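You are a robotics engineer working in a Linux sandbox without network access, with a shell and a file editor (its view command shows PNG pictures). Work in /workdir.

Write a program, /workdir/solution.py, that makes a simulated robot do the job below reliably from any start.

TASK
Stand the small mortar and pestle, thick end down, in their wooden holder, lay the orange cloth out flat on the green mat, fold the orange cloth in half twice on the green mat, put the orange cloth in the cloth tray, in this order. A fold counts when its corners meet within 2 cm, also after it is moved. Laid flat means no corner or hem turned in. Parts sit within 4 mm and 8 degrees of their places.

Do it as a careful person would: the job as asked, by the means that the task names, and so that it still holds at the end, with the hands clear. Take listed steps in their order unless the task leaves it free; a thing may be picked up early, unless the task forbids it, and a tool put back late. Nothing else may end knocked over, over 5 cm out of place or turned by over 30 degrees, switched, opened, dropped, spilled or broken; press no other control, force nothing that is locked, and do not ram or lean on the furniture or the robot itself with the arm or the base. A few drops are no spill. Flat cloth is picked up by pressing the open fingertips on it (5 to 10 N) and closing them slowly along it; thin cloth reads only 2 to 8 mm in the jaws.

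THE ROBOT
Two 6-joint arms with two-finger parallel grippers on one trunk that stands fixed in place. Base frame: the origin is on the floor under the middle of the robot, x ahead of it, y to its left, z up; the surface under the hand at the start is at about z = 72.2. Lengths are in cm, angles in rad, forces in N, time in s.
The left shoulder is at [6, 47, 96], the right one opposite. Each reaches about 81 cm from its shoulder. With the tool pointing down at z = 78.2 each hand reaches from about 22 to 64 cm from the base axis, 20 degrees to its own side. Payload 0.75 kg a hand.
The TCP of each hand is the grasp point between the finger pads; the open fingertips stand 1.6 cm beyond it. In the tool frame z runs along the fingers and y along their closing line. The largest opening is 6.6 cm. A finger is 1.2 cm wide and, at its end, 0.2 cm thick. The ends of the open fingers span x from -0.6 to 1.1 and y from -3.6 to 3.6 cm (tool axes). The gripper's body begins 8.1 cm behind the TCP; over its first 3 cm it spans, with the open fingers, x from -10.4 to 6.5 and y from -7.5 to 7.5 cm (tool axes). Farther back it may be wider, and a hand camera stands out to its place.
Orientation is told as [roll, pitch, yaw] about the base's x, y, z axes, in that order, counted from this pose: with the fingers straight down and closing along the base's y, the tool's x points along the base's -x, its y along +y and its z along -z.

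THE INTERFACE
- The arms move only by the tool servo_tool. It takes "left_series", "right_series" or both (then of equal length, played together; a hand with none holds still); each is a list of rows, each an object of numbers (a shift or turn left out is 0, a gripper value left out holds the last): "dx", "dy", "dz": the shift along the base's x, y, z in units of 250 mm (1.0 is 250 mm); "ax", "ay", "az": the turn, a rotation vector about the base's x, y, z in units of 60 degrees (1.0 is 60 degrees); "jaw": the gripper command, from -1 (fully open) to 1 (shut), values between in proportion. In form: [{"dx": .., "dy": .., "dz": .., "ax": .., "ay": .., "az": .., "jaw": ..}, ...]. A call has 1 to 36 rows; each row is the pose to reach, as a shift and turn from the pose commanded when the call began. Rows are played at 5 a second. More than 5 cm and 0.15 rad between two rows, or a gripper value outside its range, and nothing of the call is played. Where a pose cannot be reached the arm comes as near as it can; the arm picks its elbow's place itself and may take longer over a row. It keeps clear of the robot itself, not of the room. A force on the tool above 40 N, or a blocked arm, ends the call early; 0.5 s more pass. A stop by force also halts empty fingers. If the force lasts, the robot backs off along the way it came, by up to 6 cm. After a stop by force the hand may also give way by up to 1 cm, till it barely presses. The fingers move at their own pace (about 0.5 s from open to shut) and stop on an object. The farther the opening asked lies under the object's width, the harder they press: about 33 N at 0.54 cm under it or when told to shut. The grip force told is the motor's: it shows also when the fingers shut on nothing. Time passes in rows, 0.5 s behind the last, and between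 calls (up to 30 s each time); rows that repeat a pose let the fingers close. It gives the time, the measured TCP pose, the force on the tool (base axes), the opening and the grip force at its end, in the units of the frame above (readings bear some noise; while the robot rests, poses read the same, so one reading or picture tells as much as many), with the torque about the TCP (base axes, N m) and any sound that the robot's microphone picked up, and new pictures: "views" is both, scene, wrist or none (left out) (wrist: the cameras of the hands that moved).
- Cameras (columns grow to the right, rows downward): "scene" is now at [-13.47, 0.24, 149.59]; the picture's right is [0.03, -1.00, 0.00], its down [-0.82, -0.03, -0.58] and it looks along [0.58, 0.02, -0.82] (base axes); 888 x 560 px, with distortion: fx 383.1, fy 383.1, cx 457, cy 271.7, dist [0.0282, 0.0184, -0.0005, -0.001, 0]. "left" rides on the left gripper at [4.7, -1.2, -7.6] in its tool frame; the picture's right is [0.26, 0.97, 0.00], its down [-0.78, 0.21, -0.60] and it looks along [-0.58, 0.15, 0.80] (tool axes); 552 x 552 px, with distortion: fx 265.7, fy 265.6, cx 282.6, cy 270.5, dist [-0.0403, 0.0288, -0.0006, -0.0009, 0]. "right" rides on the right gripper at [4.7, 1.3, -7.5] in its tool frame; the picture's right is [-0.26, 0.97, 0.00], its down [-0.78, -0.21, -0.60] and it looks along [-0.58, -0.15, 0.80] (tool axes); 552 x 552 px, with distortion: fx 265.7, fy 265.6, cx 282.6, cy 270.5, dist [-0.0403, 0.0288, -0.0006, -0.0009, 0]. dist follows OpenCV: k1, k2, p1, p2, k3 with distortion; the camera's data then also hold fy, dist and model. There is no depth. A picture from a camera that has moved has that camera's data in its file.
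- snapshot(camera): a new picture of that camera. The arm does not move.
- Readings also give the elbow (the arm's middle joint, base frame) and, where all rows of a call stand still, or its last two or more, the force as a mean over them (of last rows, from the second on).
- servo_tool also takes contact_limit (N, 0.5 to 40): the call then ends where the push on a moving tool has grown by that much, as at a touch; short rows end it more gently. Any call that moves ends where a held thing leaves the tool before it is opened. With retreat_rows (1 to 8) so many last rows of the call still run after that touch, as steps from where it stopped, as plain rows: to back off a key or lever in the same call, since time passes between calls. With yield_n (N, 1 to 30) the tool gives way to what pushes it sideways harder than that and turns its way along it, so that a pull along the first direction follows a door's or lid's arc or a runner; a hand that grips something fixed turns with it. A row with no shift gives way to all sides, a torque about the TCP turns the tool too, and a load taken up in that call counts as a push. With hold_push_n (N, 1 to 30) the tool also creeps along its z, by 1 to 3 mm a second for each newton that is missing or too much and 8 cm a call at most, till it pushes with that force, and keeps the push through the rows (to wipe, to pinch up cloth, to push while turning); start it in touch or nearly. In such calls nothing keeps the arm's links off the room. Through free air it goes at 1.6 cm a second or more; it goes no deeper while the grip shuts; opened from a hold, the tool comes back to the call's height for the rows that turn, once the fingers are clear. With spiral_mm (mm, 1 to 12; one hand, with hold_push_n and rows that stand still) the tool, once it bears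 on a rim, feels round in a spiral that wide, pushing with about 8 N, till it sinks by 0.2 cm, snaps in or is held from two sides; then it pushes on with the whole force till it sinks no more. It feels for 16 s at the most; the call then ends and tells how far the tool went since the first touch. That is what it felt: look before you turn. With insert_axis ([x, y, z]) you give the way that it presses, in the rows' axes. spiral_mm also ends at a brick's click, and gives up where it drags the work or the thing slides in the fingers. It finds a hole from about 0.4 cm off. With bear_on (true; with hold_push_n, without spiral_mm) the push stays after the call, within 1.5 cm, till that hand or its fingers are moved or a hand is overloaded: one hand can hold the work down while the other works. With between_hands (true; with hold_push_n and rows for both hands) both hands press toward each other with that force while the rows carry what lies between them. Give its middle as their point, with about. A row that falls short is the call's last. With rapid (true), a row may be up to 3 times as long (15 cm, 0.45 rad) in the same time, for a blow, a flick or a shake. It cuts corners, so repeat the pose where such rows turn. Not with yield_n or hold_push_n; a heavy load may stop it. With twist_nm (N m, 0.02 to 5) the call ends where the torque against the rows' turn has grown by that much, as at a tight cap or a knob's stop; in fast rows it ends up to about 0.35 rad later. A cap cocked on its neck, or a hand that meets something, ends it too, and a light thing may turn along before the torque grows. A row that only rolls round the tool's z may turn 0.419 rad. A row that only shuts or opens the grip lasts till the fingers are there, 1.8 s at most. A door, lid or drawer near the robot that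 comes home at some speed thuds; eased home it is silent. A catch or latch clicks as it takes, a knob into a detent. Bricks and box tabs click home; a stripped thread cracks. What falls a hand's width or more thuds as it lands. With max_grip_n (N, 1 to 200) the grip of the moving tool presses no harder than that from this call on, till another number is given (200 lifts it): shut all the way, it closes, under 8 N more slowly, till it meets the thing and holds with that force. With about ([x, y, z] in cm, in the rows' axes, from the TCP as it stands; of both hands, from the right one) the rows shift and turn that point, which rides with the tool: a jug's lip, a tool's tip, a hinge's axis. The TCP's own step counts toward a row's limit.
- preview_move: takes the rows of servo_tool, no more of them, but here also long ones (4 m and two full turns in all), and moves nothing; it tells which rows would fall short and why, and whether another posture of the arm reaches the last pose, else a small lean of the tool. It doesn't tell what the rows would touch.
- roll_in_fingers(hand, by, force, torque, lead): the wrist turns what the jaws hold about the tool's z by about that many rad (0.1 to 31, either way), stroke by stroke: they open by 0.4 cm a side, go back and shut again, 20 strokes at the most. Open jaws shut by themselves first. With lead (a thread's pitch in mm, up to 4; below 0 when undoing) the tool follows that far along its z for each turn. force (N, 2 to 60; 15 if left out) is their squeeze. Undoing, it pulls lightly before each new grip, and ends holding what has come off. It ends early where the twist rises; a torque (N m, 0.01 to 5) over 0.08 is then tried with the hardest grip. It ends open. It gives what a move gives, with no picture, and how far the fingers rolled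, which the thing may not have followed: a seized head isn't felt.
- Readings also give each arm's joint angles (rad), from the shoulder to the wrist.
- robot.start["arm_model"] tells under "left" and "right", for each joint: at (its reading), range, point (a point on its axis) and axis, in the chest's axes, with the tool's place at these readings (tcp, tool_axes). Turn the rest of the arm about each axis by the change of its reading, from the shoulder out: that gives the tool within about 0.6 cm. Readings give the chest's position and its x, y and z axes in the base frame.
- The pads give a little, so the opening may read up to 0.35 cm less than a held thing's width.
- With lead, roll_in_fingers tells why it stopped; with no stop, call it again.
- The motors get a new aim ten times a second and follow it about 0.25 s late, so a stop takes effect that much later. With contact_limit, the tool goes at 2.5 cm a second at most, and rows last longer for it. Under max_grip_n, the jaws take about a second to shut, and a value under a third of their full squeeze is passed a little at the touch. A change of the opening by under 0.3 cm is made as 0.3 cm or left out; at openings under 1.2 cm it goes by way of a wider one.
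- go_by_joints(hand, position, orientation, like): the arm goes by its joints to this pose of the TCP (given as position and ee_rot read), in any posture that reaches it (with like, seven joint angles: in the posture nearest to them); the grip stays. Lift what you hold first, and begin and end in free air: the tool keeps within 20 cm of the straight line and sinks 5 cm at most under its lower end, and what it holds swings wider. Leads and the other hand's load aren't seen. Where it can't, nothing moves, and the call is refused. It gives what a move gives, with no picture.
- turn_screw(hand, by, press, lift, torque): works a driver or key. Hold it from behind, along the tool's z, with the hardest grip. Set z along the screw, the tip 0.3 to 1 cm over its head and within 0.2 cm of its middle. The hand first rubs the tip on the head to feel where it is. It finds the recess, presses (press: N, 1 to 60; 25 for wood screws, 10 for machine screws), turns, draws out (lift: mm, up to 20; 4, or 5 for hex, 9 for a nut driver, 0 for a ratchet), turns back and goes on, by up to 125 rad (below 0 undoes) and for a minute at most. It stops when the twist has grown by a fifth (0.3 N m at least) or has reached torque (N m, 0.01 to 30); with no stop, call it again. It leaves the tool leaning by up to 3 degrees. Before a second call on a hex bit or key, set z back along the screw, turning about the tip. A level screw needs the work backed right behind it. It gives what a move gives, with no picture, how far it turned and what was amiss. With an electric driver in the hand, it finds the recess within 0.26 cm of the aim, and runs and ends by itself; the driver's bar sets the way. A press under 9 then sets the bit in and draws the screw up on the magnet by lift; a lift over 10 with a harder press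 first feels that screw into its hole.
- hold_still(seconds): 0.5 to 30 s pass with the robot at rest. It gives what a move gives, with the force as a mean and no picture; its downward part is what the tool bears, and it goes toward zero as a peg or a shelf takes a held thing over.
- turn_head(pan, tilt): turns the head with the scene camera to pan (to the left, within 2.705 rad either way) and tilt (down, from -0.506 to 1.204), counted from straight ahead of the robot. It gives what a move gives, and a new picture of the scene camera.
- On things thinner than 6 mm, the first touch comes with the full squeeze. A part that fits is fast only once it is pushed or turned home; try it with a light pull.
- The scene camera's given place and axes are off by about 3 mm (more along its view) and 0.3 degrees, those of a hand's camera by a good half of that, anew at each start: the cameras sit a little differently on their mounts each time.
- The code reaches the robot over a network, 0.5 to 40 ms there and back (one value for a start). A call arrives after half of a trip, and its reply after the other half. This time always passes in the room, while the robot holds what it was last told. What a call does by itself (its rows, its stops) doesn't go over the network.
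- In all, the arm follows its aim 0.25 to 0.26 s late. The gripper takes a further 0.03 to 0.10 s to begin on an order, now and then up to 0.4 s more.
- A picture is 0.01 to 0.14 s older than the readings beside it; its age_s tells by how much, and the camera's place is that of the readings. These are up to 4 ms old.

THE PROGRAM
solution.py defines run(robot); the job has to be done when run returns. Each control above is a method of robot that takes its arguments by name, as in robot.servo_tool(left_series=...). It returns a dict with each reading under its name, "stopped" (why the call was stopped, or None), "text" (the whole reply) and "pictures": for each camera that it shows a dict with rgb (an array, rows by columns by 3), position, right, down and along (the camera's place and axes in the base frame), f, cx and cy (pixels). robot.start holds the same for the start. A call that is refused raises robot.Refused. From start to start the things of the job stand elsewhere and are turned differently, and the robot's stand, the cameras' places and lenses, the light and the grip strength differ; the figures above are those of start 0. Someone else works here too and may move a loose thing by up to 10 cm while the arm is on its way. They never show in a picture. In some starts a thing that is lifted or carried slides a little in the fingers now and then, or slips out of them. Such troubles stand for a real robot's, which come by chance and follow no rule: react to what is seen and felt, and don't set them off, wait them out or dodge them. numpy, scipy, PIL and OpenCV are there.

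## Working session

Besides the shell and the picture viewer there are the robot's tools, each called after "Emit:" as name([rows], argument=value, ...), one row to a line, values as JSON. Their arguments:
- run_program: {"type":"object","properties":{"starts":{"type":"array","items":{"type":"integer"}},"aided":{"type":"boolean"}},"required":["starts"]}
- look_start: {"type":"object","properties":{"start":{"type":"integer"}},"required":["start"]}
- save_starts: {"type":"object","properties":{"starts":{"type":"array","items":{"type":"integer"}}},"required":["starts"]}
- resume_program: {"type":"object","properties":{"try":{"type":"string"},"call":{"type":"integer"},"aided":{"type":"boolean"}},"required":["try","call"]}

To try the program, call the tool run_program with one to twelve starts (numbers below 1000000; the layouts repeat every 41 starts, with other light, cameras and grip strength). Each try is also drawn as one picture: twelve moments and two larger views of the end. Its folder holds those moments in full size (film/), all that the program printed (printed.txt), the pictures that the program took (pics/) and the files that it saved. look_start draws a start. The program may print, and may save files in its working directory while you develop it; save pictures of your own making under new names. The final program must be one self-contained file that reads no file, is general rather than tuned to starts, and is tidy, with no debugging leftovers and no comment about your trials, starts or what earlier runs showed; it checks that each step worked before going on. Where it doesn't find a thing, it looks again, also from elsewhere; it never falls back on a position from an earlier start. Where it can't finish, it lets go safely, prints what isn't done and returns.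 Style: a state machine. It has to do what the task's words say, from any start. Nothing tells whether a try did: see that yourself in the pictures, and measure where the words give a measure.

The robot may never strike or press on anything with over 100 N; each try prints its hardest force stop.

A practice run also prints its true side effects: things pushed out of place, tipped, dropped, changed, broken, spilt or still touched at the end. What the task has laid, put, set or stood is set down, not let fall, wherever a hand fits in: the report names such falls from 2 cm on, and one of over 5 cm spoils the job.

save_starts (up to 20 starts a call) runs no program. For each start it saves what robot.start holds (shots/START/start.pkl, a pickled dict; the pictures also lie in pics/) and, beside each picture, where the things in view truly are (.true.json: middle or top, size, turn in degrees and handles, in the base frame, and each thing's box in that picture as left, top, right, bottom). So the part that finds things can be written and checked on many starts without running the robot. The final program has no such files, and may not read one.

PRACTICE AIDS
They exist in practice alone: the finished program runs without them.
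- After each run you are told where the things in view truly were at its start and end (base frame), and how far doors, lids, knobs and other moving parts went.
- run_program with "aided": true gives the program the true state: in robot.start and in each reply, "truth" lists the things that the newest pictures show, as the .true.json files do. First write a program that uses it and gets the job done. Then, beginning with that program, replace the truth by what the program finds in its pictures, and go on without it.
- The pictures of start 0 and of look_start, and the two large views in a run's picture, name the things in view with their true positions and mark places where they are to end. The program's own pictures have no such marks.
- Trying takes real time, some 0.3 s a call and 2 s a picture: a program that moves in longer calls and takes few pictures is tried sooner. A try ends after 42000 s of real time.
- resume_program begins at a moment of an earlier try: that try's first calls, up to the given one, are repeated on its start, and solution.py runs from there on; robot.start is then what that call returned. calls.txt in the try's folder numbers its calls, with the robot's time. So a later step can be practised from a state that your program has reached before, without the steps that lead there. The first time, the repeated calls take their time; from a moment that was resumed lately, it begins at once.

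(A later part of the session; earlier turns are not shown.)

Emit:
resume_program(try="058_start14", call=262, aided=true)

```text
start 14: the program ran to its end; ended at 431 s after 17 calls; force stops 0; side effects: none; picture: runs/062_start14/film.png
truly, at the start (base frame, cm): small cream mortar middle [25.1, 22.6, 73.7], turned -112.0 degrees; small cream pestle middle [26.8, 36.7, 75.5], turned 151.0 degrees; orange cloth middle [39.9, 27.1, 74.1], its own corners [[46.4, 26.9, 72.1], [46.1, 20.7, 72.1], [32.7, 24.3, 72.1], [40.7, 40.9, 72.2]], 23% lying open; green mat top [36.5, -7.0, 72.2], turned -90.0 degrees; cloth tray top [40.0, -39.5, 72.4], turned -90.0 degrees; leaflet middle [71.1, -4.0, 85.3], turned 90.0 degrees; cloth tray middle [40.0, -39.5, 73.2], turned -90.0 degrees; wooden mortar holder middle [23.0, -38.5, 73.7], turned -90.0 degrees
truly, at the end (base frame, cm): small cream mortar middle [23.1, -34.3, 74.5], turned -125.0 degrees; small cream pestle middle [23.3, -43.2, 76.3], turned -176.0 degrees; orange cloth middle [40.3, -9.4, 72.4], its own corners [[57.0, 4.9, 72.6], [53.9, -24.9, 74.6], [23.9, -24.1, 72.3], [25.8, 7.2, 73.3]], 98% lying open; green mat top [36.5, -7.0, 72.2], turned -90.0 degrees; cloth tray top [40.0, -39.5, 72.4], turned -90.0 degrees; wooden mortar holder middle [23.1, -38.4, 73.7], turned -90.0 degrees; cloth tray middle [40.0, -39.5, 73.2], turned -90.0 degrees
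```

```bash
cd /workdir; for r in 061 062; do dev/lg "$r*" "tucks|iron|STOP|Error|Trouble" 200; done; cd dev; FROM=0 python3 top.py 6 6 '061*' '062*'
```

```text
== 061_start0
[1 t=386 r=1] tucks_of <497> <lambda> -> [[[28.41, -14.81], [-0.61, -0.79], 1.5], [[59.48, -10.63], [0.79, -0.61], 1.5]] 
[1 t=386 r=1] iron [32.07, -10.05] [-0.61, -0.79] 1 -> None 
[5 t=397 r=27] iron [54.75, -6.95] [0.79, -0.61] 1 -> None 
[7 t=401 r=33] tucks_of <501> <lambda> -> [[[28.7, -14.89], [-0.6, -0.8], 1.5]] 
[7 t=401 r=33] iron [32.3, -10.09] [-0.6, -0.8] 1 -> None 
[8 t=401 r=34] tucks_of <501> <lambda> -> [[[28.69, -14.98], [-0.6, -0.8], 1.5]] 
== 062_start14
[1 t=396 r=1] tucks_of <490> <lambda> -> [[[53.9, -26.11], [0.66, -0.75], 3.92]] 
[5 t=406 r=29] iron [47.44, -18.67] [0.66, -0.75] 1 -> None 
[9 t=414 r=50] iron [49.97, -21.58] [0.66, -0.75] 1 -> None 
[11 t=417 r=56] tucks_of <505> <lambda> -> [[[54.6, -25.63], [0.68, -0.73], 1.5]] 
[15 t=428 r=82] iron [50.53, -21.22] [0.68, -0.73] 1 -> None 
[17 t=431 r=87] tucks_of <505> <lambda> -> [[[54.64, -25.54], [0.68, -0.73], 1.5]] 
```

View /tmp/m.png

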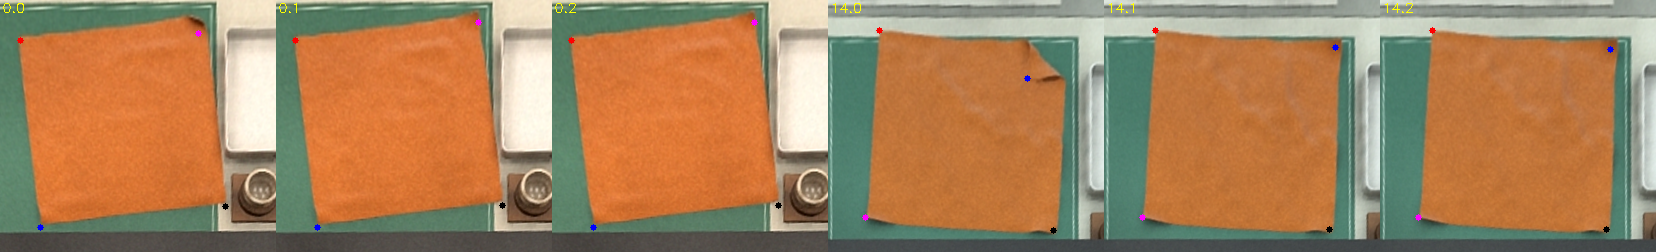

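```bash
cd /workdir; ls; wc -l src/*
```

```text
__pycache__
dev
pics
runs
shots
solution.py
src
start0
  393 src/10_core.py
  207 src/20_mat.py
   98 src/30_bench.py
  219 src/40_pieces.py
  112 src/45_stand.py
  135 src/50_cloth.py
  262 src/60_handle.py
  381 src/80_job.py
 1807 total
```

```bash
cd /workdir; cat src/50_cloth.py src/60_handle.py
```

```text
# ---------------------------------------------------------------- seeing the cloth

CLOTH_SIDE = 31.2


def warmth(view):
    """How orange each pixel is: below zero on the mat, about zero on grey, and -1 where it is as dark as a finger."""
    red, green, blue = channels(view)
    warm = np.log(red * red / (green * blue)).astype(np.float32)
    vivid = red[(warm > 0.9) & (red > 110)]
    level = np.median(vivid) if len(vivid) > 200 else 180.0
    return np.where((warm < 0) | (red > level * np.interp(warm, (0.5, 1.5), (0.7, 0.4))), np.maximum(warm, -0.9), -1)


def cloth_outline(view, bench, around=None, z=MAT_Z + 0.2):
    """Outline of the largest orange patch on the table, or round one place, as if it lay at the given height."""
    middle, half, step = (bench.mat[:2] + (1, 7), (26, 53), 0.2) if around is None else (around, (8, 8), 0.1)
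    grid = grid_round(middle, half, step, z)
    mask = sample(warmth(view), view.pixels(grid)) > np.where(bench.covers("mat", grid, -1.5), 0.15, 0.52)
    mask &= ~bench.covers("holder", grid, 1.5)
    found = outlines(cv2.morphologyEx(mask.astype(np.uint8), cv2.MORPH_CLOSE, disk(2)), 10 / step ** 2)
    if not found:
        return None
    return resampled(gaussian_filter1d(found[0] * step + grid[0, 0, :2], 1, axis=0, mode="wrap"))


def area_of(outline):
    return cv2.contourArea(outline.astype(np.float32))


def inner_angles(outline, reach=4.0):
    steps = int(reach / OUTLINE_STEP)
    return (bearing(np.roll(outline, steps, 0) - outline) - bearing(np.roll(outline, -steps, 0) - outline)) % (2 * np.pi)


def tips_of(outline):
    """Indices of the outline's pointed places."""
    angles = gaussian_filter1d(inner_angles(outline, 3.0), 1, mode="wrap")
    sharpest = np.min([np.roll(angles, k) for k in range(-8, 9)], 0)
    return np.nonzero((angles <= sharpest) & (angles < 2.6))[0]


def depth_inside(outline, points):
    contour = outline.astype(np.float32)
    return np.array([cv2.pointPolygonTest(contour, point, True) for point in np.asarray(points, float).tolist()])


def places_inside(outline, margin, step):
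    low, high = outline.min(0), outline.max(0)
    places = np.mgrid[low[0]:high[0]:step, low[1]:high[1]:step].reshape(2, -1).T
    return places[depth_inside(outline, places) > margin]


def shading(view, outline):
    """A function that tells how much darker than its level parts the cloth looks in given places."""
    red = channels(view)[0]

    def brightness(places):
        return sample(red, view.pixels(np.insert(places, 2, MAT_Z + 0.2, axis=-1)))

    level = np.percentile(brightness(places_inside(outline, 0.5, 0.8)), 65)
    return lambda places: 1 - brightness(places) / level


def likely_hems(outline, shade):
    """Straight stretches between tips: how unlike a whole hem each looks, its ends, and the angles there."""
    angles = inner_angles(outline)
    for first, second in product(tips_of(outline), repeat=2):
        ends, at_ends = outline[[first, second]], angles[[first, second]]
        inward, length = left_of(unit(ends[1] - ends[0])), norm(ends[1] - ends[0])
        between = np.roll(outline, -first, 0)[:(second - first) % len(outline) + 1]
        bulge = np.abs((between - ends[0]) @ inward).max()
        if length > 12.5 and bulge < 3.0:
            rounded = np.clip(shade(between[6:-6] + 0.5 * inward).mean() - 0.06, 0, 0.1)
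            doubt = 0.06 * abs(length - CLOTH_SIDE) + 0.2 * max(0, length - CLOTH_SIDE - 1)
            yield doubt + 0.8 * np.abs(at_ends - 1.62).sum() + 0.3 * bulge + 10 * rounded, ends, at_ends


def rectangle_of(outline):
    """Near right, far right, far left and near left corner of the four lines that an outline follows."""
    angle = wrap(np.radians(cv2.minAreaRect(outline.astype(np.float32))[2]), np.pi / 2)
    lines = []
    for normal in turned(MAT_NORMALS, angle):
        out, along = outline @ normal, outline @ left_of(normal)
        central = np.abs(2 * along - along.max() - along.min()) < 0.8 * np.ptp(along)
        lines.append(fit_line(outline[central & (out > out.max() - 0.3 * np.ptp(out))]))
    return np.array([crossing(lines[i - 1], lines[i]) for i in range(4)])


def side_lengths(corners):
    return norm(np.roll(corners, -1, 0) - corners)


def forward_of(corners):
    return unit(corners[1] + corners[2] - corners[0] - corners[3])


def tucks_of(outline, shade):
    """Where a nearly square cloth is turned in or up: the place that it should reach, the way there, and how far."""
    corners = rectangle_of(outline)
    lengths, middle = side_lengths(corners), corners.mean(0)
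    ways = unit(np.roll(corners, -1, 0) - corners)
    shares = np.linspace(0.05, 0.95, 5)
    hems = [corners[i] + np.outer(shares * lengths[i], ways[i]) for i in range(4)]
    unevenness = [shade(hems[i] + np.arange(0.5, 4, 0.25)[:, None, None] * left_of(ways[i])).std(0).sum() for i in range(4)]
    for i in np.argsort(unevenness)[::-1]:
        missing = CLOTH_SIDE - np.interp(shares, (0, 1), lengths[[i - 1, i - 3]])
        if missing.max() > 1.4:
            out = -left_of(ways[i])
            return [(place + short * out, out, short) for place, short in zip(hems[i], missing) if short > 0.8]
    places = places_inside(outline, 0.5, 0.25)
    dark = places[(shade(places) > 0.21) & (depth_inside(outline, places) < 4)]
    tucks = []
    for corner, depth in zip(corners, depth_inside(outline, corners)):
        near = norm(dark - corner) < 7
        if depth < -1.2 or near.sum() > 6:
            tucks.append((corner, unit(corner - middle), max(1.5, -depth)))
        dark = dark[~near]
    return tucks + [(place, -left_of(way), 1.5) for hem, way in zip(hems, ways) for place in hem[1:-1]
                    if np.sum(norm(dark - place) < 4) > 15]


def tip_near(view, bench, xy):
    """The cloth's tip near a place, seen from close by, or None."""
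    outline = cloth_outline(view, bench, xy)
    tips = [] if outline is None else [i for i in tips_of(outline) if norm(outline[i] - xy) < 4]
    if not tips:
        return None
    angles = inner_angles(outline)
    best = min(tips, key=lambda i: norm(outline[i] - xy) + 2 * angles[i])
    sides = [fit_line(np.roll(outline, -best, 0)[way * np.arange(4, 15)]) for way in (1, -1)]
    sharp = crossing(*sides)
    return sharp if norm(sharp - outline[best]) < 1.0 else outline[best]


# ---------------------------------------------------------------- handling the cloth

LAYER = 0.2
BITE = 2.6
PINCH_FORCE = 5.0
SLIDE_FORCE = 3.0
PRESS_DRIFT = 0.5
EMPTY_WIDTH = 0.06
NEAR_HEM_X = 27.2


class Pinch:
    """A hold on a hem by a tip: one fingertip presses the cloth, and its hem climbs the other as they close."""

    GAP = 0.7
    DRAWN_TO = 2.0

    def __init__(self, hand, tip, along, out, layers, inset):
        self.hand, self.tip, self.along, self.out = hand, tip, along, out
        self.layers, self.bite = layers, BITE
        self.hem = tip + along * inset
        self.lean, self.facing = 0.0, 1

    @property
    def opening(self):
        return self.bite + self.GAP

    @property
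    def spot(self):
        """Where the fingers meet."""
        return self.hem + self.out * (self.GAP - self.DRAWN_TO)

    def posed(self, xy, z, tilt, angle=0.0):
        """The hand's pose with the hem turned by an angle and the fingers tilted toward the way out."""
        usual = -0.8 * SIDE[self.hand]
        yaw = usual + wrap(bearing(self.facing * self.along) - usual)
        return pose(xy, z, yaw + angle, turned(self.lean * self.along + tilt * self.out, angle))

    def closing(self, opening):
        """The pose in which one fingertip is on the table and the other on the pressed cloth."""
        tilt = (0.15 * self.layers - 0.05) / max(opening, 1.5)
        middle = self.spot + self.out * min(opening / 2, self.DRAWN_TO - opening / 2)
        return self.posed(middle, MAT_Z + LAYER + 0.4 * self.lean, -tilt)

    def fits(self, rig, bench, most_lean=0.5, spare=0.5):
        """Leans the hand along the hem till it reaches and has room; tells whether that worked."""
        arm = rig.arms[self.hand]
        least_lean = self.lean if self.lean > 0.1 else -most_lean
        for self.lean in sorted(np.arange(least_lean, most_lean, 0.04), key=lambda lean: abs(lean - self.lean)):
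            poses = [raised(self.closing(opening), -0.3) for opening in (self.opening, self.DRAWN_TO, 0.0)]
            if all(bench.has_room(each, self.opening, spare=spare - 0.5)
                   and arm.can_take(shifted(each, spare * arm.outward(each))) for each in poses):
                return True
        return False

    def aim(self, view, bench):
        """Moves the pinch to where a close picture shows its tip and hem."""
        tip = tip_near(view, bench, self.tip)
        if tip is not None:
            self.tip, self.hem = tip, self.hem + tip - self.tip
        outline = cloth_outline(view, bench, self.hem)
        edge = np.empty((0, 2)) if outline is None else outline - self.hem
        edge = edge[(np.abs(edge @ self.along) < 0.7) & (np.abs(edge @ self.out) < 3)] @ self.out
        if not len(edge):
            raise Trouble("the cloth is not where it was")
        self.hem = self.hem + self.out * edge.max()


def inset_at(angle):
    """How far from a tip of this angle the inner fingertip is still on the cloth."""
    return 1.2 + BITE / np.tan(np.clip(angle, 0.8, np.pi / 2))


def squaring(pair):
    """The turn that brings two pinches abreast of each other."""
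    return -bearing(left_of(pair[0].along))


def side_pinches(rig, bench, ends, layers, insets):
    """Pinches at both ends of a side that runs counter-clockwise round the cloth, left hand's first, or None."""
    way = unit(ends[1] - ends[0])
    for lean, *facings in product((0.05, 0.2, 0.28, 0.36, 0.45), (1, -1), (1, -1)):
        for hands in [HANDS] * int(way[1] < 0.2) + [HANDS[::-1]] * int(way[1] > -0.2):
            pair = sorted((Pinch(hand, tip, along, -left_of(way), layers, inset)
                           for hand, tip, along, inset in zip(hands, ends, (way, -way), insets)),
                          key=lambda pinch: pinch.hand)
            for pinch, facing in zip(pair, facings):
                pinch.facing, pinch.lean = facing, lean
            if all(abs(pinch.closing(0.0)[3] + squaring(pair)) < 2 and pinch.fits(rig, bench) for pinch in pair) \
                    and hands_apart([pinch.closing(0.0) for pinch in pair]):
                return pair
    return None


def astride(rig, bench, hands, places, way, z):
    """A hand and its pose at the first place, with level fingertips that close along a way and suit all places."""
    for lean, hand, half in product(sorted(0.05 * np.arange(-13, 14), key=abs), hands, (0, np.pi)):
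        usual = -0.8 * SIDE[hand]
        yaw = usual + wrap(wrap(bearing(left_of(way)) - usual, np.pi) + half)
        poses = [pose(xy, z + 0.4 * abs(lean), yaw, lean * left_of(way)) for xy in places]
        if all(bench.has_room(each, FULL_OPENING) and rig.arms[hand].can_take(raised(each, -0.5)) for each in poses):
            return hand, poses[0]
    return None, None


def touch_down(rig, starts, opening):
    """Brings the fingertips down on the cloth."""
    far = any(norm((rig.arms[hand].goal - start)[:3]) > 9 for hand, start in starts.items())
    travel(rig, {hand: [backed_off(start, 10)] * far + [raised(start, 3.5)] for hand, start in starts.items()},
           openings=dict.fromkeys(starts, opening))
    rig.move({hand: raised(start, 0.1) for hand, start in starts.items()}, speed=6, touching=True)


def work_fingers(rig, posing, end, force):
    """Closes or spreads pressed fingertips slowly; posing gives each hand's pose for an opening."""
    start = rig.arms[next(iter(posing))].opening
    openings = np.r_[[start] * 3, np.linspace(start, end, int(abs(end - start) / 0.4) + 1), end, end]
    tracks = {}
    for hand, pose_at in posing.items():
        aims = rig.arms[hand].commands([pose_at(each) for each in np.r_[openings[1:], end]], pressing=True)
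        tracks[hand] = [(*aim, each) for aim, each in zip(aims, openings)]
    if rig.play(tracks, hold_push_n=force):
        rig.grip(dict.fromkeys(posing, end), steps=1 + int(end))
    for hand, pose_at in posing.items():
        rig.arms[hand].goal = pose_at(end)


def holds_cloth(rig, hand):
    return rig.arms[hand].opening == 0 and rig.arms[hand].width > EMPTY_WIDTH


def take_hems(rig, bench, pinches):
    """Pinches hems and lifts them a little; a hand that comes up empty tries again with a larger bite."""
    for _ in range(4):
        hovers = {pinch.hand: backed_off(pinch.closing(pinch.opening), 7) for pinch in pinches}
        travel(rig, {hand: [raised(hover, np.clip(rig.arms[hand].goal[2] - hover[2], 0, 5)), hover]
                     for hand, hover in hovers.items()}, openings=dict.fromkeys(hovers, FULL_OPENING))
        for pinch in pinches:
            pinch.aim(rig.look(pinch.hand), bench)
            if not pinch.fits(rig, bench, 0.7, spare=0.0):
                raise Trouble("there is no room to take the cloth")
        touch_down(rig, {pinch.hand: pinch.closing(pinch.opening) for pinch in pinches}, pinches[0].opening)
        work_fingers(rig, {pinch.hand: pinch.closing for pinch in pinches}, 0.0, PINCH_FORCE)
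        for _ in range(3):
            if not rig.move(reachable(rig, {pinch.hand: raised(pinch.closing(0.0), 2.5) for pinch in pinches}), speed=8):
                break
        pinches = [pinch for pinch in pinches if not holds_cloth(rig, pinch.hand)]
        if not pinches:
            return
        for pinch in pinches:
            pinch.bite += 0.35
    raise Trouble("the fingers do not get hold of the cloth")


def iron(rig, bench, planted, way, layers):
    """Holds the cloth down with one fingertip while the other smooths its top layer along a way, if there is room."""
    first = 1.3
    hands = sorted(HANDS, key=lambda hand: -SIDE[hand] * planted[1])
    hand, start = astride(rig, bench, hands, planted + np.outer((first, FULL_OPENING), way) / 2, way, MAT_Z + layers * LAYER)

    def posed(opening):
        return shifted(start, way * (opening - first) / 2, way * (0.12 - 0.06 * layers) / opening)

    if hand:
        withdraw(rig, [OTHER[hand]])
        touch_down(rig, {hand: posed(first)}, first)
        work_fingers(rig, {hand: posed}, FULL_OPENING, SLIDE_FORCE)
        travel(rig, {hand: raised(rig.arms[hand].goal, 3.5)})


def carry(rig, paths, speed=14.0):
    """Moves hands that hold the cloth, and makes sure that they still do."""
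    paths = reachable(rig, paths)
    for _ in range(3):
        stopped = rig.move(paths, speed=speed)
        if not all(holds_cloth(rig, hand) for hand in paths):
            raise Trouble("the cloth slipped out of the fingers")
        if not stopped:
            return
        hand = next(iter(paths))
        nearest = np.argmin(norm(np.array(paths[hand])[:, :3] - rig.arms[hand].goal[:3]))
        paths = {hand: path[nearest:] for hand, path in paths.items()}
    raise Trouble(stopped)


def left_behind(view, pinch, hand_pose):
    """Whether cloth still lies where a lifted hem has been."""
    steps = np.mgrid[1.5:4:0.2, -2:2:0.2].reshape(2, -1).T
    places = hand_pose[:2] + steps @ [pinch.out, pinch.along]
    seen = sample(warmth(view), view.pixels(np.column_stack([places, [MAT_Z] * len(places)])))
    return np.sum(seen > 0.3) > 0.4 * np.sum(seen > -0.99) + 10


def drop_hems(rig, hands, way):
    """Opens the fingers just above the table and strokes the upright hems over, so that they fall flat."""
    starts = {hand: rig.arms[hand].goal for hand in hands}
    rig.move(reachable(rig, {hand: shifted(start, 0.5 * way) for hand, start in starts.items()}),
             openings=dict.fromkeys(hands, 1.6))
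    rig.move(reachable(rig, {hand: shifted(start, (BITE + 1.4) * way, 0.1 * way) for hand, start in starts.items()}),
             speed=6)


def slip_out(rig, hands, way, length):
    """Lifts the upper of the tilted fingers off the cloth and draws the lower one out from under it."""
    opening, opened = 4.0, {}
    for hand in hands:
        across = tool_axes(rig.arms[hand].goal)[:, 1]
        opened[hand] = rig.arms[hand].goal - np.r_[across, 0, 0, 0] * np.sign(across[:2] @ way) * opening / 2
    rig.move(reachable(rig, opened), openings=dict.fromkeys(hands, opening), least_time=0.8)
    rig.move(reachable(rig, {hand: shifted(each, length * way) for hand, each in opened.items()}), speed=5)


def laying_curve(run, drop):
    """Ways gone and heights left along which a hanging cloth comes down stretched."""
    shares = np.linspace(0, 1, 9)
    return zip(run * shares, drop * (1 - shares ** 1.25) ** 0.8)


def slide(rig, bench, outline, middle, goal, angle):
    """Slides the cloth under two fingertips so that its middle comes to the goal, turned by an angle."""
    spots = places_inside(outline, 2.6, 0.7) - middle
    furthest = bench.mat[0] + MAT_HALF[0] + 1 - norm(outline - middle).max()
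    detour = min(0.0, furthest - (middle[0] + goal[0]) / 2) * min(1.0, abs(angle)) * AHEAD
    shares = np.linspace(0, 1, 7)
    middles = middle + np.outer(shares, goal - middle) + np.outer(np.sin(np.pi * shares), detour)

    def path_of(hand, lean):
        arm = rig.arms[hand]
        for spot in spots[np.argsort(-SIDE[hand] * spots @ heading(np.pi / 2 - angle / 2) + 0.1 * norm(spots))]:
            places = np.array([at + turned(spot, share * angle) for at, share in zip(middles, shares)])
            if norm(places - arm.shoulder[:2]).max() < 67 and places[:, 0].min() > DECK_X + 5:
                path = [arm.within_reach(pose(xy, MAT_Z + 2 * LAYER, yaw, lean * arm.outward(xy)))
                        for xy, yaw in zip(places, (shares - 0.5) * angle - 0.8 * SIDE[hand])]
                if all(bench.has_room(each, 0.0) for each in path):
                    return path
        return None

    for lean in (0.3, 0.55, 0.8):
        paths = {hand: path_of(hand, lean) for hand in HANDS}
        if all(paths.values()) and all(map(hands_apart, zip(*paths.values()))):
            break
    else:
        raise Trouble("the hands cannot slide the cloth from where it lies")
    shut = dict.fromkeys(HANDS, 0.0)
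    touch_down(rig, {hand: path[0] for hand, path in paths.items()}, 0.0)
    rig.grip(shut, steps=2, hold_push_n=SLIDE_FORCE)
    taut = {hand: [shifted(each, -PRESS_DRIFT * rig.arms[hand].outward(each)) for each in path[1:]]
            for hand, path in paths.items()}
    rig.move(taut, speed=8, touching=True, hold_push_n=SLIDE_FORCE)
    withdraw(rig)


def twirl(rig, middle, goal, angle):
    """Slides the folded cloth to the goal under the right hand's open fingertips, and turns it there."""
    arm = rig.arms["right"]
    yaw, z = bearing(arm.outward(middle)), MAT_Z + 3 * LAYER
    path = reachable(rig, {"right": [pose(middle, z, yaw), pose(goal, z, yaw + 0.2 * angle), pose(goal, z, yaw + angle)]})
    touch_down(rig, {"right": path["right"][0]}, FULL_OPENING)
    rig.grip({"right": FULL_OPENING}, steps=2, hold_push_n=SLIDE_FORCE)
    rig.move(path, speed=8, touching=True, hold_push_n=SLIDE_FORCE)
```

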